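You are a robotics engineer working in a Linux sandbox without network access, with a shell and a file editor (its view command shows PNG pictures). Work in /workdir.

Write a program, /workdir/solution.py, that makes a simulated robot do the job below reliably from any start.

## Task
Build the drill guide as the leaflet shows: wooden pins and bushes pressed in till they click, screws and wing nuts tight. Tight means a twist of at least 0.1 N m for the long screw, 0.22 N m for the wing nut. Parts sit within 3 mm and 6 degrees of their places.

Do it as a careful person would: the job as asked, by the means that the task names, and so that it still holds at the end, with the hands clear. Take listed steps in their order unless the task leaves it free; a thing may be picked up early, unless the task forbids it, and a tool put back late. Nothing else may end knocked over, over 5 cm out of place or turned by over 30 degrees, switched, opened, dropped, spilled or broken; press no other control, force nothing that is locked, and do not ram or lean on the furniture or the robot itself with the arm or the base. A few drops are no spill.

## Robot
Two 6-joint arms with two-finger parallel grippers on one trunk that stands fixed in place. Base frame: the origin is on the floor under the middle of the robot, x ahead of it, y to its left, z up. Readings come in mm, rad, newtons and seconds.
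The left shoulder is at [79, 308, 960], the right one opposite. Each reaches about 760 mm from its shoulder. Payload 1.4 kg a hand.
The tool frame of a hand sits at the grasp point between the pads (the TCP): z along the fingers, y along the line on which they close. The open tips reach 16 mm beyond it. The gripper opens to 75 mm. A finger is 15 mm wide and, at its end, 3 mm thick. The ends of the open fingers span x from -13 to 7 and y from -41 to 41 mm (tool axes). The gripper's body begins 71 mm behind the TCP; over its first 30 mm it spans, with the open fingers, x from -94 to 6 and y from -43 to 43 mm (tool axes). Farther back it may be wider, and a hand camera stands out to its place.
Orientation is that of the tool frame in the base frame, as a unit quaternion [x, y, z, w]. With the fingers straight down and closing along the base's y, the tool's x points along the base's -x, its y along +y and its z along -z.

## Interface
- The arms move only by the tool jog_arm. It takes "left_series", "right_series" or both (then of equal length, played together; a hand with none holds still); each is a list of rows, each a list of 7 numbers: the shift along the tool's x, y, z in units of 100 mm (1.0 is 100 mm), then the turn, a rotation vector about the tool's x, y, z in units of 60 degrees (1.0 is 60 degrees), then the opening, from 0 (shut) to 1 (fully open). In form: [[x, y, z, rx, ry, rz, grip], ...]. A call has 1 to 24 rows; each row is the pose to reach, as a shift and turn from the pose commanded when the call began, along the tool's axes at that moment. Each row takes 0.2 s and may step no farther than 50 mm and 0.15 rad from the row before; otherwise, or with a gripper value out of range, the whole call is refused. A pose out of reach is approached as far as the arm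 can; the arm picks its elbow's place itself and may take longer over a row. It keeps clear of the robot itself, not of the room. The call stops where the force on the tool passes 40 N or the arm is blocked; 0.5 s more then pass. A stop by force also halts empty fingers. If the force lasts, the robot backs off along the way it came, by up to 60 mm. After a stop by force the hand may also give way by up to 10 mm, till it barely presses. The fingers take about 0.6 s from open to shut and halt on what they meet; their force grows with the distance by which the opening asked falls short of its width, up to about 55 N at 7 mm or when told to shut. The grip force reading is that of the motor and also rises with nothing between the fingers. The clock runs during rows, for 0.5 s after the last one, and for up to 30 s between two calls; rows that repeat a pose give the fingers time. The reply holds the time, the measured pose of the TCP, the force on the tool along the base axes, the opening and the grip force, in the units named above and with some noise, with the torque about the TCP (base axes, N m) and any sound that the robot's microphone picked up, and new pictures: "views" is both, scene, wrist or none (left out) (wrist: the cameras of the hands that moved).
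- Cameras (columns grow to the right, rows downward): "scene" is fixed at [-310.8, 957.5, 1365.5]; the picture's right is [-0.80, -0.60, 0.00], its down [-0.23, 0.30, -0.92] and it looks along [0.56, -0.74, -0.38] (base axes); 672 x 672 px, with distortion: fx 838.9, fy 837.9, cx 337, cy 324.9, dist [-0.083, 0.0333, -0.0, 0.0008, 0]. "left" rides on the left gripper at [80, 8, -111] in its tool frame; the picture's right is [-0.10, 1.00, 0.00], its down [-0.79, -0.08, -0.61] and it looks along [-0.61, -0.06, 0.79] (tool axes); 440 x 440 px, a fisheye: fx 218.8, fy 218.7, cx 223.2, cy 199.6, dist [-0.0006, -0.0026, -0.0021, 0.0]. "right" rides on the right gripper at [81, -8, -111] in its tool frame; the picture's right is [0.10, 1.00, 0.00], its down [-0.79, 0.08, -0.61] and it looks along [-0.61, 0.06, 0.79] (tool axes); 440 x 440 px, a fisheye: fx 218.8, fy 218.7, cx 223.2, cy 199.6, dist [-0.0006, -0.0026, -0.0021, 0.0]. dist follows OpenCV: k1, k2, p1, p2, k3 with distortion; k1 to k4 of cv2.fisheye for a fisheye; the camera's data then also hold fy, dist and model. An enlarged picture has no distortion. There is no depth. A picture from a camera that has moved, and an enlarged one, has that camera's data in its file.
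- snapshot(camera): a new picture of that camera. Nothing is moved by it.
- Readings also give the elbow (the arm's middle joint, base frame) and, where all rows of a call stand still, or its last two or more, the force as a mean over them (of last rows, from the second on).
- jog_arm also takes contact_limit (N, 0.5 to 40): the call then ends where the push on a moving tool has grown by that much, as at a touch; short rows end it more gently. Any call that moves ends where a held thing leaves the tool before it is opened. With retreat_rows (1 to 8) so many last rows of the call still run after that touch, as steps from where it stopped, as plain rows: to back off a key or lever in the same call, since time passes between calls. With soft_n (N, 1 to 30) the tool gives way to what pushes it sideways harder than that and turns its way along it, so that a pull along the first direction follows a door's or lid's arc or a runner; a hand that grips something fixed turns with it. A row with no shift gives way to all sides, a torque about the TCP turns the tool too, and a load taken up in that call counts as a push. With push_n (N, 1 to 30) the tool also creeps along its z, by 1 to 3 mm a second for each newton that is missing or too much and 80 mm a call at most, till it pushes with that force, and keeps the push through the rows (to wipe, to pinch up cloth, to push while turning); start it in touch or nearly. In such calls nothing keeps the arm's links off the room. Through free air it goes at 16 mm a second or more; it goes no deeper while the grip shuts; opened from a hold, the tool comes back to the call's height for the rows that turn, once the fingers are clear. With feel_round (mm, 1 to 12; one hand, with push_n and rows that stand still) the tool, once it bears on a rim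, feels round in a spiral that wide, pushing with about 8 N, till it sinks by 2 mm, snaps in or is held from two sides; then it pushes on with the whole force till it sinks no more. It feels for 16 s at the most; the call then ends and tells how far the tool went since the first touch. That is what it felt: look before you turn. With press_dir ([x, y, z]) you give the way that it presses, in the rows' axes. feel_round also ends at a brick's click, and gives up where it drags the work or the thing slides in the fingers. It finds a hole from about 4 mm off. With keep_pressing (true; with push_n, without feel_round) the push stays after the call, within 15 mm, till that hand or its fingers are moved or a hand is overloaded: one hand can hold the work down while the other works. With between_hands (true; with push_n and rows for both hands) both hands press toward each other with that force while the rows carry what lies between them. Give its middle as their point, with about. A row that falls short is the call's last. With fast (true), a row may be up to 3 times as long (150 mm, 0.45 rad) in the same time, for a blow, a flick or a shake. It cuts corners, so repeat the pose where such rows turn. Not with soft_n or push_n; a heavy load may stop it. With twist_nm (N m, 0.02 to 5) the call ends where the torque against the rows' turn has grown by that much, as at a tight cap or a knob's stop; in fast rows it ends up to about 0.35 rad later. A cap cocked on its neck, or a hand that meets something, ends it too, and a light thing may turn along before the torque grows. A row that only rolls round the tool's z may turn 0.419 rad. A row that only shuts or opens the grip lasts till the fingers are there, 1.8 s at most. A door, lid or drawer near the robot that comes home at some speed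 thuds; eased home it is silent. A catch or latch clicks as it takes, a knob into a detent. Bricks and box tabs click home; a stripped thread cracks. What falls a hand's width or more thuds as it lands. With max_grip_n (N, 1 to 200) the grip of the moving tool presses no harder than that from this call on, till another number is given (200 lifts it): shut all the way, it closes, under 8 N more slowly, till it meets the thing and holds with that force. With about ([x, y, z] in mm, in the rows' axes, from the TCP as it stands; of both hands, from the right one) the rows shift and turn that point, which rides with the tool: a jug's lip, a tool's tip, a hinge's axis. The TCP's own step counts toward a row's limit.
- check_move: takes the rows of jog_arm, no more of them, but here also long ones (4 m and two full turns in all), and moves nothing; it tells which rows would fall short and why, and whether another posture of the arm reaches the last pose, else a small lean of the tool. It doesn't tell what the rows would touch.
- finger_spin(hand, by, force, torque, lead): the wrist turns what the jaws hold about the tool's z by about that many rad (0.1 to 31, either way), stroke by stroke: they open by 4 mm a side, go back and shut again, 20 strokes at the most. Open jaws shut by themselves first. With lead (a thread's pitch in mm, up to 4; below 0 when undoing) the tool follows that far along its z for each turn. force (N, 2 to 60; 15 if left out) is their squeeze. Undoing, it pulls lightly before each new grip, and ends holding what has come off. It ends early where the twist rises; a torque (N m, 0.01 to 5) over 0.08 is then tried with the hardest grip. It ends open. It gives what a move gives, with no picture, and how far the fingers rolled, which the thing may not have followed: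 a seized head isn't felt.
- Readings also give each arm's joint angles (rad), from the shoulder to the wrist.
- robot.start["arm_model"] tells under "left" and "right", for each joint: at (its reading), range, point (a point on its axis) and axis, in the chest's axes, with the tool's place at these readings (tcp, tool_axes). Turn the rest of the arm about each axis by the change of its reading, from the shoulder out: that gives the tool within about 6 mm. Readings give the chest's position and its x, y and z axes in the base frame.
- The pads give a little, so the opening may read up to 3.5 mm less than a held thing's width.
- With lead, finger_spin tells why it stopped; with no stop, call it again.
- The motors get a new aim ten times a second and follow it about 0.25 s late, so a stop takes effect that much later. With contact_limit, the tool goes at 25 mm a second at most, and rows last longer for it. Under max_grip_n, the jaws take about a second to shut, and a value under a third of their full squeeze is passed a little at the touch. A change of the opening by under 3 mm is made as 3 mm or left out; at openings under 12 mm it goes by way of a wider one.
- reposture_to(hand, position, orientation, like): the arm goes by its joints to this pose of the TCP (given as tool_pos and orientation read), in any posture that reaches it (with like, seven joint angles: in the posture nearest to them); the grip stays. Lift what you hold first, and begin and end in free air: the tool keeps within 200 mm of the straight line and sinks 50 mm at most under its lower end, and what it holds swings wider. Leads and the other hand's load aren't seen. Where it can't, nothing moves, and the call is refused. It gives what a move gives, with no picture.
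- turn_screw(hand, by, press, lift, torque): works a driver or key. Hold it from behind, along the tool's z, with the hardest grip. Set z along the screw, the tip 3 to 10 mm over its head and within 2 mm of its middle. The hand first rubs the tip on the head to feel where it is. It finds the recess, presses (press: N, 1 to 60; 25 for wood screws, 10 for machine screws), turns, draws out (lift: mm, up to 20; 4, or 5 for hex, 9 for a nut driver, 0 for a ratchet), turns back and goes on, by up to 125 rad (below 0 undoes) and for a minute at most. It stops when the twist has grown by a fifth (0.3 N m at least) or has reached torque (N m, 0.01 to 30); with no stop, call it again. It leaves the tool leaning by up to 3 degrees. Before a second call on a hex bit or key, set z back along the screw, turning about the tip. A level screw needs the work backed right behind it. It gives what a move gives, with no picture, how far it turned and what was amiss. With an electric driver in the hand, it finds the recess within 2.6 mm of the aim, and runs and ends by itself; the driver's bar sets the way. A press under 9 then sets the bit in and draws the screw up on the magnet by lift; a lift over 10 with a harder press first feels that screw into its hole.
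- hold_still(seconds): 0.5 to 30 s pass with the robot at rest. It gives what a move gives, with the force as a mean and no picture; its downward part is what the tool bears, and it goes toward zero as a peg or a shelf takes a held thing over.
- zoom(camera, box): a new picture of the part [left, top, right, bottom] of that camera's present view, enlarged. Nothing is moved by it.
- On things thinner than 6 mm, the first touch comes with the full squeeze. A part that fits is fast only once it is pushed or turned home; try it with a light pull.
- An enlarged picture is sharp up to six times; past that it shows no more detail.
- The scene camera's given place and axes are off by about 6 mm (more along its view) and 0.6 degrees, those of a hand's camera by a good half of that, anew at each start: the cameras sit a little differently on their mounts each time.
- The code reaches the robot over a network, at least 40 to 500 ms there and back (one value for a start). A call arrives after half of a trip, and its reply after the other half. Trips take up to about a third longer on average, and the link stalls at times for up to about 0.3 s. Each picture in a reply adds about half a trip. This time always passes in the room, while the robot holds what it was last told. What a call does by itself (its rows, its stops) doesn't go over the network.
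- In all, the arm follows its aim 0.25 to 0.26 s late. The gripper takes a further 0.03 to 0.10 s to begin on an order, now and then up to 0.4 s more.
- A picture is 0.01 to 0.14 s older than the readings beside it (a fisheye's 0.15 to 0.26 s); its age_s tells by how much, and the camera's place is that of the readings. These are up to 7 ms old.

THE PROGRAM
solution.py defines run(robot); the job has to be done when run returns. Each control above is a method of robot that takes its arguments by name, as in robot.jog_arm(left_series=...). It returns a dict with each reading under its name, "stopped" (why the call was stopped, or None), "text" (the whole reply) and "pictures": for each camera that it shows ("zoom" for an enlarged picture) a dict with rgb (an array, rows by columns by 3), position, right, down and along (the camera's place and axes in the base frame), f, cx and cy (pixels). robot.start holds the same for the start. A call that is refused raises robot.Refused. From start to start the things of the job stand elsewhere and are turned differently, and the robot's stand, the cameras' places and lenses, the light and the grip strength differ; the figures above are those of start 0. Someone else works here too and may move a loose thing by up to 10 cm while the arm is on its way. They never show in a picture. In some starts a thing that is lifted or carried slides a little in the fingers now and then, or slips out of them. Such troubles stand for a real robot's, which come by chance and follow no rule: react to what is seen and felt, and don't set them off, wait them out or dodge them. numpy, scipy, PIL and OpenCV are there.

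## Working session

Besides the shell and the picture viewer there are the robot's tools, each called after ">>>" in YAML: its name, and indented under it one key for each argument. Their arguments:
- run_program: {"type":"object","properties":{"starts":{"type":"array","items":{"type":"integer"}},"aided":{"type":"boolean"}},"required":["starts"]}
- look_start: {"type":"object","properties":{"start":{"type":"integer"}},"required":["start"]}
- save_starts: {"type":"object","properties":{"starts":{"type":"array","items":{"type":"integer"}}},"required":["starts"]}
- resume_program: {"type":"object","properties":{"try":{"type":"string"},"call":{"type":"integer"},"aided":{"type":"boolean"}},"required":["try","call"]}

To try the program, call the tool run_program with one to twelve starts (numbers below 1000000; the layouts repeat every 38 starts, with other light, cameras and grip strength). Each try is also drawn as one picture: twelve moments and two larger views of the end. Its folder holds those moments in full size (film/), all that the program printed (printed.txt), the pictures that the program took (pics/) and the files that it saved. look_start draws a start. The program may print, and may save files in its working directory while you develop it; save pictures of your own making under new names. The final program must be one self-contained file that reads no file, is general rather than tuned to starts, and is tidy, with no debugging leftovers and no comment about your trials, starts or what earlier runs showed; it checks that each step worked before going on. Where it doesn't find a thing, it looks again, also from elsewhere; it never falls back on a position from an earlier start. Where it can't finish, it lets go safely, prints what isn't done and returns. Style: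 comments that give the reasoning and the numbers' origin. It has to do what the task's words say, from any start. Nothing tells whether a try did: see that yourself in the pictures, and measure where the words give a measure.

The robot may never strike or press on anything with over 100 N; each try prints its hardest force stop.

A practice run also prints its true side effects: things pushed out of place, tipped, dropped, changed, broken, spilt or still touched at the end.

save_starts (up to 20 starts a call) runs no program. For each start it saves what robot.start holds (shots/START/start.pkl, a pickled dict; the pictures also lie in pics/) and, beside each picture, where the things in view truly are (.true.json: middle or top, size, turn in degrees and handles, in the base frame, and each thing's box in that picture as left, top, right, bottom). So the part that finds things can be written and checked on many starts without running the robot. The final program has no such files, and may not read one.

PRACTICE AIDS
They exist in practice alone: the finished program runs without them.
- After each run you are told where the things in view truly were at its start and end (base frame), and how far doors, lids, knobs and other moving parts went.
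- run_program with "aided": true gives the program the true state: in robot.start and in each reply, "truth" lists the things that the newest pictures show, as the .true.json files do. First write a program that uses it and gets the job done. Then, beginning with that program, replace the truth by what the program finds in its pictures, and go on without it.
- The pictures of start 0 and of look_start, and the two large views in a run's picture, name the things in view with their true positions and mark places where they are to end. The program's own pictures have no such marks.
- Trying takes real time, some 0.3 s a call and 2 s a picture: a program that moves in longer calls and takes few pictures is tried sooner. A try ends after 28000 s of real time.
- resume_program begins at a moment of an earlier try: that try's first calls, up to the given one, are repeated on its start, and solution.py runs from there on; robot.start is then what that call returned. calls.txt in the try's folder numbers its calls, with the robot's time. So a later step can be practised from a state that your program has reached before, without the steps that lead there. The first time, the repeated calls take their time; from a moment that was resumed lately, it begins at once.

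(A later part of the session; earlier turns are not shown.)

```bash
cd /workdir && cat src/75_seating.py
```

```text
# ======================================================================================
# Setting a part into its seat
# ======================================================================================

class Seat:
    """Where a part belongs, in the board's frame.

    travel: how far it goes down after it has met the rim of its hole, or the top of its peg.
    caught: from that depth on it cannot tip out any more. early: how much sooner than at the
    bottom the hand may let go. push: the force (N) with which it is set in.
    """

    def __init__(self, kind, position, travel, caught, early, push=6):
        self.kind, self.local, self.travel, self.caught, self.early = kind, pose(position), travel, caught, early
        self.push, self.depth = push, travel - early + 2
        self.entered = 3.5 if kind in SLABS + ("screw",) else 1.3  # a shallower touch is beside the hole
        self.past_rims = 14.5 if kind == "screw" else caught  # a screw meets the fence 12 mm down

    def mouth(self, cell):
        """The middle of the hole's rim, or of the peg's top."""
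        return place(cell.board.pose @ self.local, self.travel * Z)

    def poses(self, cell):
        """All poses in which the part is right."""
        T = cell.board.pose @ self.local
        return T @ SPINS if self.kind in ROUND or self.kind == "wing nut" else np.array(flips(self.kind, T))

    def places(self, cell, thing):
        return Places(cell, thing, self.poses(cell), early=self.early,
                      measure=turning_strain if self.kind == "wing nut" else fine_strain)


# The leaflet's steps 2 to 10, in its order.
SEATS = ([Seat("pin", (40, y, 9), 12, 5, 2, 14) for y in (48, -48)]
         + [Seat("fence", (40, 0, 21), 32, 8, 1, 8), Seat("plate", (30, 0, 41), 12, 5, 1, 9)]
         + [Seat("screw", (40, y, 15), 38, 8, 24) for y in (80, -80)]
         + [Seat("red bush" if i % 2 else "blue bush", (17, 96 - 32 * i, 42), 11, 5, 0) for i in range(7)]
         + [Seat("stop block", (-0.4, y, 21), 29, 14, 1) for y in (155, -155)]
         + [Seat("washer", (0, y, 41), 9, 3, 4.5) for y in (155, -155)]
         + [Seat("wing nut", (0, y, 43), 7, 1.5, 3) for y in (155, -155)]
         + [Seat("index pin", (41, 0, 42), 11, 4, 2)])
ON_PLATE = ("screw", "blue bush", "red bush", "index pin")


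def fit_work(cell, seat, views, reach):
    """Fits what a seat is part of; the whole work is moved with it. Returns how well the pictures bear that out.

    Only what is fast and rigid with the seat is fitted; all else just hides things.
    Its height is left as it is: the arm knows that better than a picture's scale tells it.
    """
    board, arm, point = cell.board, views[0].arm, seat.mouth(cell)
    rigid = ("plate", *ON_PLATE) if seat.kind in ON_PLATE else ("board", "pin", "fence", "washer")
    members = [thing for thing in cell.things if thing.kind in rigid and (thing.fast or thing is board)]
    solid = Solid.joined([(thing.solid, inverse(board.pose) @ thing.pose) for thing in members])
    solid.middle = place(inverse(board.pose), point)
    if arm.held:
        arm.held.pose = views[0].tool @ arm.hold
    cover = [(thing.solid, thing.pose) for thing in cell.things if thing not in members
             and np.linalg.norm(thing.middle - point) < thing.solid.radius + 90]
    T = search(solid, [board.pose], views, view_grid(views[-1], point, reach, reach / 8, 0), cover, most=200)[0]
    T, support = fit(solid, T, views, freedom((3 * X, 3 * Y), (0.012 * Z,)), max(reach / 4, 0.8), cover)
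    note("work", seat.kind, (views[-1], solid, T), support, place(T, solid.middle) - point, np.degrees(heading(T[:3, 0])))
    if support > SURE_SLAB:
        cell.move(board, T)
    return support


def sight_work(cell, seat, views, reach=7.0):
    """Updates the work's pose from pictures of a seat. Where they leave doubt, a wide picture decides."""
    before = seat.mouth(cell)
    if fit_work(cell, seat, views, reach) < 0.7:
        views = [views[0].arm.snapshot(), views[-1]]
        seek_work(cell, views[:1])
        if fit_work(cell, seat, views, 5) < SURE_SLAB:
            raise Lost(cell.board, "does not show where it was seen")
    if np.linalg.norm(seat.mouth(cell) - before) > 18:
        raise Trouble("the board has moved")


class Setting:
    """A held part on its way into its seat, where it is to lie in the pose `target`."""

    SPOTS = grid(5.5, 0.4)

    def __init__(self, cell, arm, seat, target):
        self.cell, self.arm, self.seat, self.thing = cell, arm, seat, arm.held
        self.board = cell.board
        self.local = inverse(self.board.pose) @ target
        self.touch = 2.2 + WEIGHTS.get(seat.kind, 0)  # N
        self.felt = np.zeros(3)  # by so much a touch has shown the pictures to be off
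        self.tried = np.zeros((0, 3))  # where, beside the hole as it is seen, the part has come down
        self.support = 0.0  # with which the part last showed in the fingers
        self.lead = 0.5 * unit((target[:3, 3] - arm.base()) * (1, 1, 0))  # how far from its aim it lands

    def entry(self):
        """The part's pose where it meets the rim of its hole, or the top of its peg."""
        return shifted(self.board.pose @ self.local, self.seat.travel * Z)

    def mouth(self):
        """The tool's pose for that."""
        return shifted(self.entry() @ inverse(self.arm.hold), self.felt)

    def likeliest_spot(self):
        """The hole is within some 1.5 mm of where it is seen, and mostly takes a part that lands within 1 mm."""
        def near(points, spread=1.0):
            return np.exp(-0.5 * ((self.SPOTS[:, None] - points) ** 2).sum(-1) / spread ** 2)

        # A screw is seen end on, where a tilt does not show: its tip may be some mm off, towards the fingers' heels.
        # A slab's long sides do not show how it is held along its length.
        offsets = {"screw": (0, 0, 2.5, 4.5), "fence": (0, 0, 2.5, -2.5), "plate": (0, 0, 2.5, -2.5)}.get(self.thing.kind, 0)
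        offsets = np.outer(offsets, unit(self.mouth()[:3, 0] * (1, 1, 0)))
        belief = near(offsets, 1.5).sum(1) * (1 - 0.8 * near(self.tried)).prod(1)
        return self.SPOTS[(near(self.SPOTS) @ belief).argmax()]

    def picture(self):
        return self.arm.close_up(place(self.arm.pose() @ self.arm.hold, self.thing.solid.corners), 16)

    def first_look(self, offset):
        self.cell.travel(self.arm, shifted(self.mouth(), offset))
        views = [self.arm.snapshot()] + ([] if self.thing.kind in SLABS else [self.picture()])
        self.support = look_in_hand(self.arm, views[-1])
        sight_work(self.cell, self.seat, views)

    def feel_level(self):
        """Sets the part down beside its seat, to learn where along the camera's ray it is held.

        One camera cannot tell a part that is lower from one that is nearer; a touch can.
        """
        arm, obstacles = self.arm, self.cell.obstacles()
        # Only across the ray is the part's place sure enough for it to miss the hole.
        across = unit(np.cross((self.entry() - self.mouth() @ arm.eye())[:3, 3], Z))
        aside = max(6 * across, -6 * across, key=lambda v: obstacles.around(arm, shifted(self.mouth(), v), arm.width()))
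        self.first_look(14 * Z + aside)
        beside = shifted(self.mouth(), aside)
        arm.follow(arm.line(shifted(beside, 6 * Z), 6))
        arm.trim(shifted(beside, 6 * Z), 1.5, 5)
        depth = lower(arm, beside, 10, self.touch)
        note("felt", depth, arm.bearing() - arm.free)
        if depth < -7:
            raise Lost(self.thing, "touches sooner than it could as it was taken")
        self.take_up(depth)

    def take_up(self, depth):
        """Allows for a touch that has come so much lower than it should."""
        ray = (self.entry() - self.mouth() @ self.arm.eye())[:3, 3]
        self.felt = self.felt - ray / ray[2] * depth
        self.tried = self.tried + ray / ray[2] * depth * (1, 1, 0)

    def try_mouth(self, spot):
        """Comes down on the seat from just above. Returns where it lands, and how deep it goes at a light touch.

        Returns no place where the last touch has shifted the part in the fingers.
        """
        arm = self.arm
        if self.thing.kind in SLABS:
            # A slab would hide the pins, so it is looked at on their near side.
            self.first_look(12 * Z - 42 * self.board.pose[:3, 0])
            arm.follow(arm.line(shifted(self.mouth(), 8 * Z), 8))
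        else:
            for lift in (4, 0):
                hold = arm.hold
                arm.follow([shifted(arm.pose(), lift * Z), shifted(self.mouth(), 4 * Z)])
                view = self.picture()
                if look_in_hand(arm, view, afresh=False) < 0.65 * self.support:
                    return None, 0
                if gap(hold, arm.hold)[1] < 0.03:  # else it has swung in the fingers, and is set upright again
                    break
            sight_work(self.cell, self.seat, [view], 3.5)
        aim = shifted(self.mouth(), spot - self.lead)
        arm.trim(shifted(aim, 4 * Z), 0.7, 5, 3)
        depth = lower(arm, aim, self.seat.depth, self.touch)
        landed = (arm.pose() - self.mouth())[:3, 3] * (1, 1, 0)
        note("hop", (arm.pose() - self.mouth())[:3, 3], depth, spot, self.lead)
        self.tried = np.vstack([self.tried, landed])
        self.lead = np.clip(self.lead + 0.6 * (landed - spot), -2.5, 2.5)
        return shifted(self.mouth(), landed), depth

    def catch_thread(self):
        """Turns a nut on the stud's end under a light push, then tries it with a light pull."""
        arm, start, obstacles = self.arm, self.arm.pose(), self.cell.obstacles()
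        stroke = [swung(start, (start @ arm.hold)[:3, 3], -Z * np.radians(STEP * i)) for i in range(24)]
        stroke[1:] = itertools.takewhile(lambda T: arm.slack(T) > 0.05 and obstacles.around(arm, T, 40) > 0, stroke[1:])
        arm.send([arm.aim_for(T, push=3) for T in stroke], twist_nm=0.4)
        end = arm.pose()
        arm.follow([shifted(end, height * Z) for height in (3, 6, 9)])  # 9 mm pull with about 3 N
        note("caught", len(stroke), (end - start)[:3, 3], (arm.pose() - end)[:3, 3], arm.bearing() - arm.free, (self.picture(),))
        if arm.pose()[2, 3] < end[2, 3] + 4:
            arm.follow([end])
            return True
        arm.follow([shifted(T, 9 * Z) for T in stroke[::-1]])
        return False

    def pass_fence(self, hole):
        """A stop block has only 1 mm to spare beside the fence. From its top it is lifted, drawn back and turned a little."""
        arm = self.arm
        for yaw in np.radians((0, 2, -2, 4, -4)):
            goal = shifted(swung(hole, (hole @ arm.hold)[:3, 3], yaw * Z), -2 * self.board.pose[:3, 0])
            arm.follow([shifted(goal, -4 * Z)])
            depth = lower(arm, goal, self.seat.caught + 2, self.touch + 1, touching=True)
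            note("fence", yaw, depth, (arm.pose() - self.mouth())[:3, 3])
            if depth > self.seat.caught:
                break
        return shifted(arm.pose(), depth * Z), depth

    def push_in(self, hole):
        """Returns how deep a push gets the part: not at all if it skids off. The push alone bends the arm aside by 4 mm."""
        depth = lower(self.arm, hole, self.seat.depth, self.seat.push, touching=True)
        note("pushed", (self.arm.pose() - hole)[:3, 3], depth, (self.picture(),))
        return depth if np.hypot(*(self.arm.pose() - hole)[:2, 3]) < 8 else 0

    def set_in(self):
        """Returns whether the part has gone in so far that it cannot tip out.

        The arm is too soft to slide a part to its hole (it sticks, then jumps), so each try
        comes from above.
        """
        seat = self.seat
        if seat.kind not in SLABS:
            self.feel_level()
        for attempt in range(6):
            hole, depth = self.try_mouth(self.likeliest_spot() if attempt else np.zeros(3))
            if hole is None:
                break
            if seat.kind == "wing nut":
                if self.catch_thread():
                    return True
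                continue
            if seat.kind == "stop block" and 6 < depth < seat.caught:
                hole, depth = self.pass_fence(hole)
            if depth > seat.entered:
                depth = self.push_in(hole)
            if seat.entered < depth < seat.past_rims:
                self.arm.wiggle(5, 9)
                depth = self.push_in(hole)
            if depth > seat.caught:
                return True
            if seat.kind in SLABS:  # it has come down on the pins, which tells what feel_level tells of the others
                self.take_up(0.6 * np.clip(depth, -4, 4))
        self.arm.rise(12)
        return False


def reach_for(cell, point, tip, opening, *without, onward=0 * Z):
    """The arm, and its pose, that most easily puts a point of the tool on a point of the bench and moves on from there."""
    obstacles, best = cell.obstacles(*without), (np.inf, None, None)
    axes = [hand_axes(yaw, lean) for yaw in range(-120, 121, 15) for lean in range(-15, 61, 5)]
    tools = np.array([pose(point - R @ tip, R) for R in axes])
    for arm in cell.arms:
        costs = (strain(arm, tools) + strain(arm, pose(onward) @ tools)) / 2
        for i in np.argsort(costs)[:60]:
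            if costs[i] < best[0]:
                best = min(best, (costs[i] + cramp(obstacles, arm, tools[i], opening), arm, tools[i]), key=lambda b: b[0])
    if best[1] is None:
        raise NoWay(f"no hand gets at the place {point.round()}")
    return best[1:]


def measure(cell, arm, thing):
    """Updates the pose of a part in its seat. Returns how high (mm) it stands, or None where it does not show."""
    board, seat, solid = cell.board, thing.seat, thing.solid
    local = inverse(board.pose) @ nearest_alike(thing.kind, board.pose @ seat.local, thing.pose)
    shown = place(board.pose @ local, solid.corners) + Z * seat.travel * (thing.kind == "screw")
    view = arm.snapshot() if thing.kind in SLABS else arm.close_up(shown, 16)
    sight_work(cell, seat, [view])
    home, cover = board.pose @ local, neighbours(cell, thing, thing.middle)
    guesses = [home @ flat_pose(0, 0, 0, yaw) for yaw in np.radians(np.arange(-90, 90, 7.5) if thing.kind == "wing nut" else [0])]
    guesses = search(solid, guesses, [view], np.outer(np.arange(-2, seat.travel + 1, 0.4), Z), cover, keep=1, most=200)
    if thing.kind == "screw" and not thing.fast:  # stuck on the fence's rim, it leans as far as the plate's hole lets it
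        leaning = [swung(shifted(home, 26 * Z), seat.mouth(cell) - 6 * Z, tilt) for tilt in grid(0.04, 0.035)]
        guesses += search(solid, leaning, [view], np.outer(np.arange(-8, 4, 0.4), Z), cover, keep=1, most=200)
    free = freedom((3 * Z, 0.3 * X, 0.3 * Y), (0.02 * X, 0.02 * Y, 0.05 * Z))
    T, support = max((fit(solid, guess, [view], free, 1, cover, pivot=seat.mouth(cell)) for guess in guesses), key=lambda result: result[1])
    if support < SURE_SLAB and thing.kind in ("screw", "stop block"):  # these may be stuck askew or beside their place
        guesses = [shifted(home, height * Z) for height in np.arange(6, seat.travel, 3)]
        guesses = search(solid, guesses, [view], grid(10, 0.8), cover, most=200)
        fits = [fit(solid, guess, [view], freedom(2 * np.eye(3), 0.05 * np.eye(3)), 1.5, cover) for guess in guesses]
        T, support = max([(T, support + 0.1)] + fits, key=lambda result: result[1])
        support -= 0.1
    note("high", thing.kind, (view, solid, T), support, (T - home)[:3, 3])
    if support < 0.42:
        return None
    thing.pose = T
    return (T - home)[2, 3]


def height_of(cell, arm, thing):
    height = measure(cell, arm, thing)
    if height is None:
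        raise Trouble(f"the {thing.kind} does not show in its seat")
    return height


def press(cell, thing, force):
    """Presses on a part's top with the fingertips, till it clicks or bears `force`. Returns its height then."""
    # The tips stand either side of a bush's bore and of a stud.
    opening, tip = {"blue bush": 9, "red bush": 9, "stop block": 14, "washer": 14}.get(thing.kind, 0), TIP

    def top():
        return place(thing.pose, thing.solid.high[2] * Z)

    arm, T = reach_for(cell, top(), tip, opening, thing)
    cell.travel(arm, shifted(T, 12 * Z), 24)
    height_of(cell, arm, thing)
    arm.grip(opening)
    T = shifted(T, top() - place(T, tip))
    arm.follow(arm.line(shifted(T, 3 * Z), 4))
    arm.trim(shifted(T, 3 * Z), 1.0, 5)
    lower(arm, T, 8, 2.2)
    arm.heard = ""
    for _ in range(16):
        load = arm.bearing() - arm.free
        note("push", (arm.pose() - T)[:3, 3], load)
        # The robot stops a push at 40 N, but a quarter of a second late: a last quick step gets past that.
        step = force + 1.5 - load if load > 28 else min(4, force + 1.5 - load)
        if "snap" in arm.heard or load > force or arm.nudge(push=step, rows=2, wait=0):
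            break
    note("pressed", (arm.close_up([top(), top() - 20 * Z], 16),))
    arm.follow([blend(arm.pose(), shifted(T, 12 * Z), share) for share in (0.3, 0.6, 1)])
    arm.grip(24)
    thing.clicked = "snap" in arm.heard
    return height_of(cell, arm, thing)
```

```bash
cd /workdir && cat src/80_staging.py src/85_board.py
```

```text
# ======================================================================================
# Getting a part into a hand that can build it in
# ======================================================================================

# Tilts (degrees) from which a part settles upright when it is let go: at most 60 % of what would tip it.
RIGHTS_ITSELF = {"wing nut": (0, -14, 14, -28, 28), "blue bush": (0, -7, 7), "red bush": (0, -7, 7)}


def free_spots(cell, thing):
    """Places for a small part on the mat or on the board's near strip, and how crowded or risky each is."""
    board = cell.board
    pieces = [place(other.pose, part) for other in cell.things if other is not thing for part in other.solid.parts
              if part is not board.solid.parts[0]] + FURNITURE + cell.lane
    on_mat = block(np.arange(MAT_X[0] + 45, 600, 25), np.arange(MAT_Y[0] + 60, MAT_Y[1] - 30, 25), (MAT,))
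    on_board = place(board.pose, block((-38,), np.arange(-100, 101, 25), (21,)))[:0 if board.lost else None]
    rooms = read_plan(distance_plan(pieces + board.pieces), on_mat), read_plan(distance_plan(pieces), on_board)
    points, room = np.vstack([on_mat, on_board]), np.concatenate(rooms) - thing.solid.radius
    brink = np.maximum(1 - (points[:, 0] - MAT_X[0]) / 100, 0)  # what rolls off the table is gone for good
    return points[room > 8], (2 * np.maximum(1 - room / 40, 0) ** 2 + 4 * brink ** 2)[room > 8]


def upright_stands(cell, thing, seat):
    """Places where a part may stand and wait, each costed by how easily it then gets to its seat."""
    points, crowding = free_spots(cell, thing)
    goal = seat.poses(cell)[:1, :3, 3]
    costs = crowding + np.min([ease(arm, points) + ease(arm, goal, fine_strain) for arm in cell.arms], 0)
    good = np.argsort(costs)[:60]
    poses, totals = [], []
    for tilt, yaw in itertools.product(RIGHTS_ITSELF.get(thing.kind, (0,)), range(0, 360, 30)):
        T = resting(cell, thing.kind, points[0], tilt, yaw, thing)
        poses += [shifted(T, point - points[0]) for point in points[good]]
        totals += list(costs[good] + abs(tilt) / 12)
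    return Places(cell, thing, poses, totals, early=1.5 * (thing.kind == "wing nut"))


def lying_stands(cell, thing, places):
    """Places where a part may lie and wait, each costed by the grasp that then takes it to `places`.

    Its heading matters: a block has to end square to the fence, and a part that is to end
    upright has to be taken with the hand leaning far over.
    """
    points, crowding = free_spots(cell, thing)
    shape = resting(cell, thing.kind, Z * TABLE, {"screw": 86, "stop block": 0}.get(thing.kind, 90), 0, thing)
    moves = np.array([flat_pose(*(point - Z * TABLE), yaw) for point in points for yaw in np.arange(24) * np.pi / 12])
    tools, parts, widths, costs = candidates(Thing(thing.kind, shape), (0,))
    usable = np.nonzero((costs < 0.7) & (lowest_of_hand(tools, widths) > TABLE + 0.3))[0]
    onward = []
    for arm in cell.arms:
        holds = [(i, inverse(tools[i]) @ parts[i]) for i in usable]
        holds.sort(key=lambda pair: costs[pair[0]] + places.bounds(arm, pair[1]).min())
        options = ((arm, i, costs[i] + places.best(arm, hold, widths[i] + 6)[0]) for i, hold in holds[:80])
        onward += itertools.islice((option for option in options if np.isfinite(option[2])), 8)
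    if not onward:
        return None
    totals = np.array([np.where(places.obstacles.under_body(moves @ tools[i]), cost + strain(arm, moves @ tools[i]), np.inf)
                       for arm, i, cost in onward]) + np.repeat(crowding, 24)
    fetching = np.min([ease(arm, points) + ease(arm, thing.middle[None]) for arm in cell.arms], 0)
    good = np.argsort(totals.min(0) + np.repeat(fetching, 24))[:500]

    def later(n):
        k = good[n // 2]
        arm, i, _ = onward[totals[:, k].argmin()]
        return cramp(places.obstacles, arm, moves[k] @ tools[i], widths[i] + 10)

    # Rolled over it lies the same, but can be put there from another hold.
    poses = [moves[k] @ shape @ flat_pose(0, 0, 0, roll) for k in good for roll in (0, np.pi)]
    return Places(cell, thing, poses, np.repeat(totals.min(0)[good], 2), later=later)


def stands_aside(cell, thing, lying, early=2):
    """Places for a part that is only to be out of the way: upright if that can be, else as in the pose `lying`."""
    points, crowding = free_spots(cell, thing)
    costs = crowding + np.min([ease(arm, points) + ease(arm, thing.middle[None]) for arm in cell.arms], 0)
    good, poses, totals = np.argsort(costs)[:25], [], []
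    upright = [] if thing.kind in ("pin", "screw") else [(np.eye(4), 0)]
    for (T, cost), spin in itertools.product(upright + [(lying, 3)], SPINS[::2]):
        T = let_down(cell, thing.kind, pose(points[0], spin[:3, :3] @ T[:3, :3]) @ pose(-thing.solid.middle), thing)
        poses += [shifted(T, point - points[0]) for point in points[good]]
        totals += list(costs[good] + cost)
    return Places(cell, thing, poses, totals, early=early)


def set_aside(cell, arm):
    """Puts the held part down wherever its hold allows, if need be from a few mm up. A slab goes back to where it lay."""
    thing, target = arm.held, None
    thing.pose = arm.pose() @ arm.hold
    for early in (2, 8, 20):
        if target is None and thing.kind not in SLABS:
            target = stands_aside(cell, thing, arm.taken_from, early).best(arm, arm.hold, arm.width() + 6)[1]
    try:
        put_down(cell, arm, arm.taken_from if target is None else target, arm.width() + 10)
    except NoWay:  # then it is left on whatever is below it
        lower(arm, arm.pose(), 140, 2.2 + WEIGHTS.get(thing.kind, 0))
        let_go(cell, arm, arm.width() + 10)
        thing.lost = True


def move_to(cell, thing, places):
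    """Takes a part and puts it down in one of the places. False where no hand can do that."""
    for _ in range(6):
        grasp = choose_grasp(cell, thing, places) or choose_grasp(cell, thing, places, SKEWS)
        if grasp is None:
            return False
        if take(cell, thing, grasp):
            put_down(cell, grasp.arm, places.best(grasp.arm, grasp.hold, grasp.width + 6)[1], grasp.width + 10)
            thing.failures = 0
            if not look_at(cell, grasp.arm, thing):
                raise Lost(thing, "does not lie as it was put down")
            return True
    raise Trouble(f"the {thing.kind} could not be taken")


def free_up(cell, thing):
    """For a part that cannot be got any farther: moves it as it lies, or else a neighbour that hems it in."""
    room = distance_plan(thing.pieces)
    near = sorted((other for other in cell.loose() if read_plan(room, other.middle) < 70), key=lambda other: read_plan(room, other.middle))
    for other in near:
        if move_to(cell, other, stands_aside(cell, other, other.pose)):
            break


def plan(cell, thing, seat, moves, skews=(0,)):
    """The next move of a part: a grasp, its places, and whether they are the seat. None if there is none.

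    moves: how often it has been put down already. Each time makes another one less welcome.
    """
    # A washer that has been laid flat is hard to take again.
    options, bother = [], 2.5 + 3 * moves - 2 * thing.failures + 4 * (thing.kind == "washer")

    def consider(places, extra, last=False):
        grasp = places and choose_grasp(cell, thing, places, skews)
        if grasp:
            options.append((grasp.cost + extra, grasp, places, last))

    def wanting(level):
        return not options or min(option[0] for option in options) > level

    places = seat.places(cell, thing)
    consider(places, 0, last=True)
    if thing.kind not in SLABS + ("screw", "stop block") and wanting(bother):
        places = upright_stands(cell, thing, seat)
        consider(places, bother)
        bother += 2.5
    if thing.kind not in SLABS + ("washer",) and wanting(bother + 5):
        consider(lying_stands(cell, thing, places), bother)
    note("plan", thing.kind, thing.middle, round(tilt_of(thing.pose)), [(round(float(o[0]), 1), o[1].arm.name[0], round(lean_of(o[1].pose)), o[3]) for o in options])
    return min(options, key=lambda option: option[0])[1:] if options else None


def deliver(cell, thing, seat):
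    """Brings a part, by as many moves as it takes, into the fingers that will set it in.

    Returns that arm, and the pose in which it can best set the part in.
    """
    moves = 0
    for _ in range(12):
        step = plan(cell, thing, seat, moves) or plan(cell, thing, seat, moves, SKEWS)
        if step is None:
            (part_slabs if thing.kind in SLABS else free_up)(cell, thing)
            step = plan(cell, thing, seat, moves)
        if step is None:
            thing.failures += 1
            raise NoWay(f"no hand gets the {thing.kind} at {thing.middle.round()} to its seat")
        grasp, places, last = step
        if take(cell, thing, grasp):
            arm = grasp.arm
            target = places.best(arm, arm.hold, grasp.width + 6)[1] if last else None
            if target is None:
                target = places.best(arm, grasp.hold, grasp.width + 6)[1]
            if last:
                return arm, target
            put_down(cell, arm, target, grasp.width + 12)
            moves, thing.failures = moves + 1, 0
    raise Trouble(f"the {thing.kind} could not be taken")



# ======================================================================================
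# Drawing the board into reach
# ======================================================================================

STUDS = np.array([(0, 155, 43), (0, -155, 43)], float)  # where the pads take them: the tips stay over a riding plate
RIDING = [pose((-39, y, 21)) for y in (0, -80, 80)]  # places for the plate on the board, before the pins
FINGER_ROOM = 16.0  # mm beside a slab: for a finger, its play and the error of putting down


def beyond_reach(cell, T):
    """By how much (mm) the worst seat is beyond easy reach with the board at T.

    Up to 515 mm from its foot an arm leans its hand by under 15 degrees; to turn it by half a
    turn there, as a nut needs, it has to be nearer.
    """
    seats = place(T, [seat.local[:3, 3] for seat in SEATS])
    distances = np.min([np.hypot(*(seats - arm.base())[:, :2].T) for arm in cell.arms], 0)
    return (distances - [480 if seat.kind == "wing nut" else 515 for seat in SEATS]).max()


def work_place(cell):
    """Where the board is to stand: no nearer than it has to be, and by a way clear of racks and washers."""
    room, board = distance_plan(FURNITURE + [lathe((36, z), x=x, y=y) for x, y, z in WASHER_PLACES]), cell.board

    def clear(T):
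        return all(read_plan(room, place(blend(board.pose, T, share), board.solid.skin)).min() > 12 for share in (1, 0.75, 0.5))

    poses = [flat_pose(x, y, MAT) for x in range(395, 580, 5) for y in range(-180, -30, 5)]
    return min(filter(clear, poses), default=board.pose,
               key=lambda T: max(beyond_reach(cell, T), 0) + 0.1 * gap(T, board.pose)[0])


def towed(T, stud, point):
    """The board's pose once a stud is drawn to a point: the other end follows like a trailer's axle."""
    for hitch in np.linspace(place(T, stud), point, 12):
        T = flat_pose(0, 0, MAT, heading((hitch - place(T, stud * (1, -1, 1))) * np.sign(stud[1])) - np.pi / 2)
        T = shifted(T, (hitch - place(T, stud)) * (1, 1, 0))
    return T


def free_pull(cell, stud, goal):
    """The shift by which a stud can be drawn towards its place before the board is askew or near something."""
    board, riders = cell.board, cell.on_board()
    room = np.minimum(distance_plan([piece for thing in cell.things if thing not in riders for piece in thing.pieces]),
                      distance_plan(FURNITURE) + FINGER_ROOM - 6)
    least = min(read_plan(room, place(board.pose, board.solid.skin)).min() - 1, FINGER_ROOM)
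    most = max(abs(heading(board.pose[:3, 0])), np.radians(9))
    start, shift = place(board.pose, stud), np.zeros(3)
    for point in np.linspace(start, place(goal, stud), 50):
        T = towed(board.pose, stud, point)
        if abs(heading(T[:3, 0])) > most + 0.001 or read_plan(room, place(T, board.solid.skin)).min() < least:
            break
        shift = (point - start) * (1, 1, 0)
    return shift


def pull(cell, stud, shift):
    """Draws the board along by one of its studs."""
    board, pad = cell.board, 10 * Z
    start = place(board.pose, stud)
    arm, T = reach_for(cell, start, pad, 22, onward=shift)
    cell.travel(arm, shifted(T, 30 * Z), 22)
    if not look_at(cell, arm, board):
        raise Lost(board, "is not where it was seen")
    there = shifted(T, place(board.pose, stud) - start)
    arm.follow(arm.line(there, 5))
    arm.trim(there, 1.5, 3)
    if 4 < arm.grip(0) < 10:
        # The aim is a little high: the board's end had better hang in the fingers than be pressed on the mat.
        end = shifted(T, shift + 2 * Z)
        if not arm.follow(arm.line(end, 6)):
            arm.trim(end, 2.5, 6, 2)
        note("pulled", shift, (arm.pose() - end)[:3, 3], arm.width(), arm.read("contact_force"))
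        arm.follow([shifted(arm.pose(), Z * min(T[2, 3] - arm.pose()[2, 3], 0))])
        cell.move(board, towed(board.pose, stud, place(arm.pose(), pad)))
    let_go(cell, arm, 26)
    if not look_at(cell, arm, board):
        raise Lost(board, "has not followed the hand")


def clear_away(cell, corners):
    """Takes the small parts off a stretch of the mat."""
    room = distance_plan([corners])
    for thing in cell.loose():
        on_mat = np.vstack(thing.pieces)[:, 2].min() < MAT + 5
        if on_mat and read_plan(room, np.vstack(thing.pieces)).min() < FINGER_ROOM + 2:
            move_to(cell, thing, stands_aside(cell, thing, thing.pose))


def front_place(cell, slab, y):
    """The free place for a slab that is nearest the mat's front edge, if that gains 10 mm; else None."""
    others = [piece for other in cell.things if other.kind in SLABS and other is not slab for piece in other.pieces]
    room, half = distance_plan(others + FURNITURE), slab.solid.high[0]
    for x in np.arange(MAT_X[0] - 5 + half, slab.pieces[0][:, 0].max() - half - 10, 2):
        if read_plan(room, place(flat_pose(x, y, MAT), slab.solid.skin)).min() > FINGER_ROOM:
            return flat_pose(x, y, MAT)
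    return None


def make_way(cell, goal):
    """Moves the plate or the fence out of the board's way. False where neither can give more room.

    The plate fits on the board, before the pins and best between the studs; the fence does not.
    """
    slabs = [slab for kind in ("plate", "fence") for slab in cell.all(kind) if slab not in cell.on_board()]
    options = [(slab, cell.board.pose @ local) for slab in slabs if slab.kind == "plate" for local in RIDING]
    options += [(slab, front_place(cell, slab, goal[1, 3])) for slab in slabs]
    for slab, T in options:
        if T is not None and slab_in_reach(cell, T):
            clear_away(cell, place(T, slab.solid.corners))
            if move_to(cell, slab, Places(cell, slab, flips(slab.kind, T))):
                return True
    return False


def slab_in_reach(cell, T):
    """A slab is gripped across, so the hand cannot lean forward to reach it: 510 mm ahead is the limit."""
    return T[0, 3] - np.mean([arm.base()[0] for arm in cell.arms]) < 510


def bring_board(cell):
    """Draws the board to where the hands can work on it, or as far as the fence lying before it needs.

    While the fence's seat is in reach, fence and plate are left lying: built in, they are out of the way.
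    """
    board, goal = cell.board, work_place(cell)
    if beyond_reach(cell, board.pose) < max(beyond_reach(cell, goal), 0) + 20:
        return
    way = np.vstack([place(T, board.solid.corners) for T in (board.pose, goal)])
    cell.lane = [np.vstack([way, place(goal, board.solid.corners) * (0, 1, 1) + X * MAT_X[0]])]
    for _ in range(24):
        if np.linalg.norm(place(board.pose, STUDS) - place(goal, STUDS), axis=1).max() < 14:
            break
        clear_away(cell, np.vstack([place(T, board.solid.corners) for T in (board.pose, goal)]))
        stud, shift = max(((stud, free_pull(cell, stud, goal)) for stud in STUDS), key=lambda pair: np.linalg.norm(pair[1]))
        if np.linalg.norm(shift) > 7:
            pull(cell, stud, shift)
        elif slab_in_reach(cell, board.pose @ pose((65, 0, 0))) or not make_way(cell, goal):
            break


def part_slabs(cell, slab):
    """Makes room for the fingers beside a slab that no hand gets at."""
    board, plate = cell.board, cell.all("plate")[0]

    def touches(other):
        return other is not slab and read_plan(distance_plan(other.pieces), place(slab.pose, slab.solid.skin)).min() < FINGER_ROOM - 3

    free_up(cell, slab)
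    if slab in cell.on_board():
        return
    if touches(board) and slab.middle[0] < board.middle[0]:  # the board is pushed off it, and drawn back as far as leaves room
        clear_away(cell, place(board.pose @ pose(30 * X), board.solid.corners))
        for stud in STUDS:
            pull(cell, stud, 24 * X)
        bring_board(cell)
    elif touches(plate) and not plate.seat:
        move_to(cell, plate, Places(cell, plate, [T for local in RIDING for T in flips("plate", board.pose @ local)]))
```

```bash
cd /workdir && cat src/88_search.py src/90_job.py; cat dev/ex.py
```

```text
# ======================================================================================
# Looking for what is missing
# ======================================================================================

def look_from(cell, point, height, swing=0):
    """Brings a hand over a point, if it can the nearer one and turned aside by `swing` degrees. Returns its arm."""
    arms = sorted(cell.arms, key=lambda arm: np.linalg.norm(point - arm.base()))
    for arm, aside in itertools.product(arms, (0, -45, 45, -90, 90)):
        T = cell.viewpoint(arm, *(point + height * Z), np.degrees(heading(point - arm.base())) + swing + aside, 10)
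        if T is not None:
            cell.travel(arm, T, 75)
            return arm
    raise NoWay(f"no camera gets a view of the place {point.round()}")


def views_round(cell, point):
    """Pictures of all within 12 cm of a point. The camera trails the fingers, so they go beyond it."""
    points = [np.clip(point + (x, y, 0), (400, -490, MAT), (600, 400, MAT)) for x, y in ((-10, 0), (40, 75), (110, 0), (40, -75))]
    return [look_from(cell, point, 110).snapshot() for point in points]


def work_shape(cell):
    """The board with the slabs that are built onto it, as one shape."""
    slabs = [thing for thing in cell.things if thing is cell.board or thing.seat and thing.kind in SLABS]
    return Solid.joined([(thing.solid, inverse(cell.board.pose) @ thing.pose) for thing in slabs])


def seek_work(cell, views):
    """Looks for the board at its known place and up to 10 cm from there."""
    board, solid = cell.board, work_shape(cell)
    held = [(arm.held.solid, arm.pose() @ arm.hold) for arm in cell.arms if arm.held]
    riders = [thing for thing in cell.things if thing.seat and thing.kind not in SLABS]

    def best(guesses):
        fits = [slab_fit(solid, T, views, held + [(thing.solid, T @ inverse(board.pose) @ thing.pose) for thing in riders], 4)
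                for T in search(solid, guesses, views, grid(18, 3), held, keep=4, most=120)]
        return max(fits, key=lambda result: result[1])

    T, support = best([board.pose @ flat_pose(0, 0, 0, yaw) for yaw in np.radians((-3, -1.5, 0, 1.5, 3))])
    if support < 0.6:
        far = best([board.pose @ flat_pose(*point, yaw) for point in grid(90, 30) for yaw in np.radians(np.arange(-12, 13, 3))])
        T, support = far if far[1] > support + 0.1 else (T, support)
    note("seek", (views[0], solid, T), support, (T - board.pose)[:3, 3], np.degrees(heading(T[:3, 0])))
    if support > SURE_SLAB:
        cell.move(board, T)


def slab_guesses(cell, slab, views):
    """Poses of a slab, the best borne out first: by its colour or its holes, and round where it last was."""
    if slab.kind == "plate":
        found = [[find_pattern(view, dark_spots(view), PLATE_HOLES, top + 12, 9) for view in views] for top in (MAT, MAT + 21)]
        rough = [commonest([T for T, *_ in filter(None, level)]) for level in found if any(level)]
    else:
        rough = [T for T in [find_slab(views, slab.kind)] if T is not None]
    settled = [settle_slab(work_shape(cell) if slab is cell.board else slab.solid, T, views) for T in rough + [slab.pose]]
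    if slab is not cell.board:  # one that has fallen may lie on the other slabs, and not level
        fallen = [flat_pose(*(slab.pose[:3, 3] + point)[:2], MAT + height, heading(slab.pose[:3, 0]) + yaw) for point in grid(50, 40)
                  for height in (0, 12, 21, 33, 45) for yaw in np.radians(np.arange(-12, 13, 3))]
        settled += [fit(slab.solid, T, views, freedom(4 * np.eye(3), 0.04 * np.eye(3)), 4)
                    for T in search(slab.solid, fallen, views, grid(27, 3), keep=6, most=120)]
    note("slab guesses", [(place(T, slab.solid.middle).round(), round(tilt_of(T)), round(support, 2)) for T, support in settled])
    return [T for T, _ in sorted(settled, key=lambda result: -result[1])[:3]]


def look_for(cell, thing, views):
    """Moves a thing to where the pictures show one that is not known. Each such place is checked from close by."""
    if thing.kind in SLABS:
        guesses = slab_guesses(cell, thing, views)
    else:
        holders = [pose(point) for point in HOLDERS.get(thing.kind, ()) if np.hypot(*(thing.middle - point)[:2]) < 30]
        guesses = holders + [found.pose for found in find_parts(cell, thing.kind, 4, views, on_slabs=True)]
    last = thing.pose
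    for T in guesses:
        cell.move(thing, T)
        # Of many places that are tried, one may well look a little like the part. A pin has little contrast.
        if look_at(cell, look_from(cell, thing.middle, 100 if thing.kind in SLABS else 45), thing, 0.4 if thing.kind == "pin" else 0.55):
            thing.lost = False
            return True
    cell.move(thing, last)
    return False


def fallen_in(cell, thing):
    """Whether a part that was lost over the seat that is to be filled next is in that seat."""
    for seat in [seat for seat in SEATS if all(other.seat is not seat for other in cell.things)][:1]:
        home, last = cell.board.pose @ seat.local, thing.pose
        if seat.kind == thing.kind and np.hypot(*(thing.middle - home[:3, 3])[:2]) < 20:
            thing.seat, thing.pose = seat, nearest_alike(thing.kind, home, last)
            thing.lost = False
            if measure(cell, look_from(cell, thing.middle, 45), thing) is not None:
                return True
            thing.seat, thing.pose, thing.lost = None, last, True
    return False


def find_again(cell, thing):
    """Looks round a lost thing's last place, then everywhere. A small part that is not found is struck off."""
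    thing.seat, views = None, views_round(cell, thing.middle)
    if read_plan(distance_plan(cell.board.pieces), thing.middle) < 40:  # it may be the board that has moved
        seek_work(cell, views)
    if fallen_in(cell, thing):
        return
    if thing.kind not in SLABS:
        cell.things.remove(thing)
    if not (look_for(cell, thing, views) or look_for(cell, thing, tour(cell))):
        raise Trouble(f"the {thing.kind} is nowhere to be seen")
    if thing.kind not in SLABS:
        cell.things.append(thing)


def next_part(cell, seat):
    """The loose part that is likely to get to a seat most easily. If none is known, one is looked for."""
    things = [thing for thing in cell.all(seat.kind) if not thing.seat]
    if not things:
        things = [Thing(seat.kind, cell.board.pose)]
        if not look_for(cell, things[0], tour(cell)):
            raise Trouble(f"no {seat.kind} is to be seen")
        cell.things += things
    goal = place(cell.board.pose, seat.local[:3, 3])
    return min(things, key=lambda thing: 200 * thing.failures + 2 * min(tilt_of(thing.pose), 90) + np.linalg.norm(thing.middle - goal))


# ======================================================================================
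# The job
# ======================================================================================

PATIENCE = 8000  # s, some two and a half times what the job takes; after that a step is not begun anew


def take_stock(cell):
    """Calibrates the arms and finds the parts. Pins and washers are first looked for in their holders."""
    cell.things = []
    for arm in cell.arms:
        arm.errors = 0 * arm.errors
        arm.anchor()
    views, fingers = survey(cell)
    cell.things = [Thing(kind, T) for kind, T in calibrate(cell, views, fingers).items()]
    cell.things += [Thing(kind, pose(point)) for kind, points in HOLDERS.items() for point in points]
    # The plainest first: what is known is left out of the search for the rest.
    for kind in ("stop block", "blue bush", "red bush", "index pin", "wing nut", "screw"):
        cell.things += find_parts(cell, kind, sum(seat.kind == kind for seat in SEATS), views)
    note("stock", -1, [(t.kind, *t.middle.round().tolist(), round(tilt_of(t.pose))) for t in cell.things], cell)


def height_in_seat(cell, thing, arm=None):
    """How high a part stands over its seat. It is looked at from several sides before it counts as lost.

    The arm that has set it in looks first, unless it sees it from straight above, where height does not show.
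    """
    at_hand = arm and unit(thing.middle - (arm.pose() @ arm.eye())[:3, 3])[2] > -0.96
    for swing in (None, 0, -40, 40) if at_hand else (0, -40, 40):
        if swing is not None:
            arm = look_from(cell, thing.middle, 45, swing)
        height = measure(cell, arm, thing)
        if height is not None:
            return height
    thing.seat = None
    raise Lost(thing, "is not in its seat")


def put_in(cell, thing, seat):
    """Sets a part loosely into a seat. Returns how high it stands there."""
    arm, target = deliver(cell, thing, seat)
    setting, arm.heard = Setting(cell, arm, seat, target), ""
    if not any(setting.set_in() for _ in range(3)):
        thing.failures += 1
        raise Trouble(f"the {seat.kind} does not go in")
    let_go(cell, arm, arm.width() + 12)
    thing.seat, thing.clicked, thing.failures = seat, "snap" in arm.heard, 0
    thing.pose = nearest_alike(seat.kind, cell.board.pose @ seat.local, thing.pose)
    return height_in_seat(cell, thing, arm)


def build_in(cell, seat):
    """Fills a seat and makes its part fast. Called again after trouble, it goes on where it was."""
    seated = [thing for thing in cell.things if thing.seat is seat]
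    thing = seated[0] if seated else next_part(cell, seat)
    height = height_in_seat(cell, thing) if seated else put_in(cell, thing, seat)

    def astray(height):
        """It hangs on an edge or stands beside its hole: no push would help."""
        return height > 11 or np.hypot(*(thing.middle - seat.mouth(cell))[:2]) > 2.5

    if seat.kind not in SLABS and not thing.clicked and astray(height):
        height = height_in_seat(cell, thing)
        note("astray", height, thing.middle - seat.mouth(cell))
        if astray(height):
            height = put_in(cell, thing, seat)
    if seat.kind == "screw":
        done = height < 11 and tighten_screw(cell, thing)
    elif seat.kind == "wing nut":
        done = tighten_nut(cell, thing)
    elif seat.kind == "pin" or "bush" in seat.kind:
        height = height if thing.clicked else press(cell, thing, min(32 + 7 * thing.failures, 46))
        # A click may have gone unheard: a part that lies flush after three hard pushes is home.
        done = thing.clicked or thing.failures >= 2 and height < 1
    else:
        done = height < 1.5 or press(cell, thing, min(12 + 8 * thing.failures, 28)) < 2.5
    if not done:
        thing.failures += 1
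        raise Trouble(f"the {seat.kind} is not home")
    thing.fast, thing.pose = True, nearest_alike(seat.kind, cell.board.pose @ seat.local, thing.pose)


def free_hands(cell):
    """Puts down what the hands hold, and opens them where they are shut on something fixed."""
    for arm in cell.arms:
        thing = arm.held
        if thing and arm.width() < 1.5:
            thing.pose, thing.lost, arm.held = let_down(cell, thing.kind, arm.pose() @ arm.hold, thing), True, None
        if arm.held:
            arm.rise(32)  # it may be in a hole or over a stud
            set_aside(cell, arm)
        elif arm.opening == 0:
            let_go(cell, arm, arm.width() + 12)


def persist(cell, robot, step, *arguments):
    """Does a step. After trouble the hands are freed, lost things are found, and it is begun anew."""
    cell.caution, cell.left.barred, cell.right.barred = 1.0, [], []
    for _ in range(12):
        try:
            free_hands(cell)
            for thing in [thing for thing in cell.things if thing.lost]:
                find_again(cell, thing)
            step(cell, *arguments)
            return True
        except (Trouble, robot.Refused, ValueError, IndexError) as trouble:  # the last two: a search had nothing to choose from
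            print(f"Trouble: {trouble}")
            note("TROUBLE", trouble)
            if isinstance(trouble, NoWay):
                cell.caution *= 0.6
            if cell.left.latest["time"] > PATIENCE:
                break
    return False


def stand_clear(cell):
    for arm in cell.arms:
        cell.park(arm)


def run(robot):
    cell, undone = Cell(robot), list(SEATS)
    if persist(cell, robot, take_stock):
        for seat in SEATS:
            # The board is drawn near before the first step, and again once fence and plate are on it.
            if seat is SEATS[0] or seat is SEATS[4]:
                persist(cell, robot, bring_board)
                cell.lane = []
            if not persist(cell, robot, build_in, seat):
                break
            undone.remove(seat)
            note("DONE", SEATS.index(seat), seat.kind, cell)
    for thing in cell.things:
        thing.lost = False
    persist(cell, robot, stand_clear)
    print(f"Not done: {', '.join(seat.kind for seat in undone)}." if undone else "The drill guide is built.")
"""dev-only: restore a saved cell in a resumed run; notes go to the printout and to picture sheets"""
import sys,time,pickle; sys.path.insert(0,'/workdir/dev')
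import main
from main import *
from rec import *
from dbg import draw,sheet
np.set_printoptions(precision=1,suppress=True,linewidth=170)
IMS=[]; STATE={'quiet':()}
def note(*what):
    out=[]; pics=[]
    for w in what:
        if isinstance(w,Cell): keep(w,'s%s'%what[1],quiet=True); out.append('t=%.0f cpu=%.0f'%(w.left.latest['time'],time.process_time()))
        elif isinstance(w,list) and len(w) and isinstance(w[0],View): pass
        elif isinstance(w,tuple) and len(w) and isinstance(w[0],View): pics.append(w)
        elif isinstance(w,(float,np.floating)): out.append('%.2f'%w)
        else: out.append(str(w))
    r=STATE.get('r'); line=f"[{r.n if r else ''}] "+' '.join(out)
    for w in pics:
        items=[(w[i],w[i+1],c) for i,c in zip(range(1,len(w),2),((0,255,0),(255,0,255),(0,255,255)))]
        IMS.append(cv2.resize(draw(w[0],items,text=line[:50]),(440,440))); line+=f' #{len(IMS)-1}'
        cv2.imwrite(f'n{len(IMS)-1:03d}.jpg',IMS[-1][...,::-1]); 
        if STATE.get('views') and len(w)>1:
            v=copy.copy(w[0]); v.field=None; v.arm=None; pickle.dump((what[:2] if isinstance(what[1],str) else what[:1],v,w[2]),open(f'v{len(IMS)-1:03d}.pk','wb'))
        if STATE.get('lean'): IMS[-1]=None
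    if r: r.log.write('  NOTE '+line+'\n'); r.log.flush()
    if str(what[0]) not in STATE['quiet']: print(line)
main.note=note
def restore(robot,path,n=None):
    d=pickle.load(open(path,'rb')); cell=d['cell']; r=Rec(robot,n or d['n']); STATE['r']=r
    pad(cell)
    latest=cell.left.latest; latest.update(robot.start)
    for a in cell.arms:
        a.robot=r; a.latest=latest; a.free=getattr(a,"free",0.); a.heard=""; a.span=a.width()
        if n or not d.get('aims'): a.anchor()
    for t in cell.things: t.failures=getattr(t,"failures",0); t.lost=getattr(t,"lost",False); t.solid=SOLIDS[t.kind]; t.seat=getattr(t,'seat',None); t.pose=pose(t.pose[:3,3],Rotation.from_matrix(t.pose[:3,:3]).as_matrix())
    return cell,r,d
def keep(cell,name,quiet=False,**kw):
    r=cell.left.robot; lat=cell.left.latest; pics=lat.pop('pictures',None); save(dict(cell=cell,n=r.n,aims=True,**kw),name+'.pk')
    if not quiet: note('state',name,'call',r.n)
def desc(T): return np.r_[T[:3,3],np.degrees(turn_vector(T))]
def extra(arm):
    t=arm.latest['text']; return [l[:110] for l in t.split('\n') if not l.startswith(('left_','right_','chest','time','left joints','right joints','stops so far'))]
def kinds(cell,kind): return [t for t in cell.things if t.kind==kind]
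def load_view(arm,stem,width=28):
    import json
    d=json.load(open(stem+'.json')); d['rgb']=cv2.imread(stem+'.png')[...,::-1].copy(); arm.latest[f'{arm.name}_gripper_width']=width
    if 'dist' not in d and 'zoom' not in stem: d={**arm.lens,**d}
    return View(arm,d)
def unpickle(path):
    d=pickle.load(open(path,'rb'))
    for t in d['cell'].things: t.solid=SOLIDS[t.kind]; t.failures=0; t.lost=False
    pad(d["cell"])
    return d
def pad(cell):
    cell.lane=getattr(cell,'lane',[]); cell.caution=getattr(cell,'caution',1.0)
    for a in cell.arms: a.barred=getattr(a,"barred",[]); a.adrift=False
    for t in cell.things: t.clicked=getattr(t,'clicked',False); t.seat=getattr(t,'seat',None)
    for a in cell.arms: a.free=getattr(a,'free',0.); a.heard=''; a.held=getattr(a,'held',None)
    for a in cell.arms: a.mat_colour=getattr(a,'mat_colour',np.array([4.9,4.9,4.8]))
    for t in cell.things: t.fast=getattr(t,'fast',bool(t.seat))
    for a in cell.arms: a.errors=np.r_[a.errors,np.zeros(len(ERROR_SPREAD)-len(a.errors))]

QUIET=('lower','slide','push','in hand','work','look','stroke','state','pressed','high','plan','grip','felt','hop','pushed','wiggled','caught','HEARD','stock','pulled','calibrated','DONE','floor','fence','astray','slab guesses','seek')
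def whole(robot,quiet=QUIET):
    """the whole job with a log"""
    r=Rec(robot); STATE.update(r=r,quiet=quiet,lean=True); main.print=lambda *a:note('SAY',*a) if not str(a[0]).startswith('Trouble') else None
    try: main.run(r)
    finally: note('END','t=%.0f cpu=%.0f'%(r.time,time.process_time()))
def onward(robot,path,quiet=QUIET,last=19):
    """the rest of the job from a kept state"""
    cell,r,d=restore(robot,path); STATE.update(quiet=quiet,lean=True); main.print=lambda *a:None
    for i,seat in enumerate(SEATS[:last+1]):
        if i<=int(os.path.basename(path)[1:-3]): continue
        if i in(0,4): persist(cell,r,bring_board)
        if not persist(cell,r,build_in,seat): break
        note('DONE',i,seat.kind,cell)
    for t in cell.things: t.lost=False
    persist(cell,r,stand_clear); note('END',i)

class Enough(BaseException): pass
def trial(robot,seats=range(20),cap=4300,tries=5,before=None,quiet=QUIET):
    """the job, or some of its seats; a seat that fails is skipped; ends at a simulated time"""
    import traceback
    r=Rec(robot); STATE.update(r=r,quiet=quiet+('seek',),lean=True); main.print=lambda *a:None
    cell=Cell(r)
    def keep_on(step,*args):
        cell.caution,cell.left.barred,cell.right.barred=1.0,[],[]
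        for _ in range(tries):
            if r.time>cap: raise Enough
            try:
                free_hands(cell)
                for t in [t for t in cell.things if t.lost]: find_again(cell,t)
                step(cell,*args); return True
            except (Trouble,r.Refused) as e:
                note('TROUBLE',e)
                if isinstance(e,NoWay): cell.caution*=0.6
            except Exception: note('BUG',traceback.format_exc()[-700:])
        return False
    try:
        keep_on(take_stock)
        for i in seats:
            if i in (0,4) or (i>4 and 4 not in seats and i==min(k for k in seats if k>4)): keep_on(bring_board); cell.lane=[]
            if i==0 and before: keep_on(before)
            if keep_on(build_in,SEATS[i]): note('DONE',i,SEATS[i].kind,cell)
            else:
                note('FAILED',i,SEATS[i].kind)
                if i<4: break
    except Enough: note('CAP')
    try:
        for t in cell.things: t.lost=False
        free_hands(cell); stand_clear(cell)
    finally: note('END','t=%.0f cpu=%.0f'%(r.time,time.process_time()))
def start_number():
    import re
    m=re.search(r'start(\d+)',os.getcwd()); return int(m.group(1)) if m else -1
def washer_flat(cell):
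    t=cell.all('washer')[0]
    if t.middle[2]>748: note('washer to mat',move_to(cell,t,stands_aside(cell,t,t.pose)),t.middle)
def survey_views(run):
    """the cell as the survey left it, and the survey's pictures"""
    import glob
    d='/workdir/runs/'+run; cell=unpickle(d+'/s-1.pk')['cell']; views=[]
    fs=sorted(glob.glob(d+'/pics/*.png'),key=lambda f:int(os.path.basename(f).split('_')[0])); zooms=0
    for f in fs[4:]:
        cam=f[:-4].split('_')[-1]
        if cam=='zoom':
            zooms+=1
            if zooms==6: break
            continue
        views.append(load_view(getattr(cell,cam),f[:-4],75))
    for a in cell.arms: a.mat_colour=mat_colour([v for v in views if v.arm is a])
    return cell,views
def noted_views(run,pattern):
    """(match, view, the notes after it) for each note that matches; the view is the newest picture then"""
    import glob,re
    d='/workdir/runs/'+run; cell=unpickle(d+'/s-1.pk')['cell']
    fs=sorted(glob.glob(d+'/pics/*.png'),key=lambda f:int(os.path.basename(f).split('_')[0]))[3:]
    L=open(d+'/log.txt').read().replace('np.float64','').split('\n'); k=-1; w={'l':75,'r':75}; out=[]
    for i,l in enumerate(L):
        p=l.split()
        if len(p)>2 and p[0].isdigit():
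            if p[1] in('zoom','snapshot'): k+=1; h=p[2]
            else:
                m=re.search(r' w=([\d.]+)',l)
                if m: w[p[2]]=float(m.group(1))
        m=re.search(pattern,l) if 'NOTE' in l else None
        if m: out.append((m,(lambda f=fs[k][:-4],h=h,wd=w[h]:load_view(cell.left if h=='l' else cell.right,f,wd)),[x for x in L[i+1:i+200] if 'NOTE' in x and ' lower ' not in x]))
    return cell,out
```

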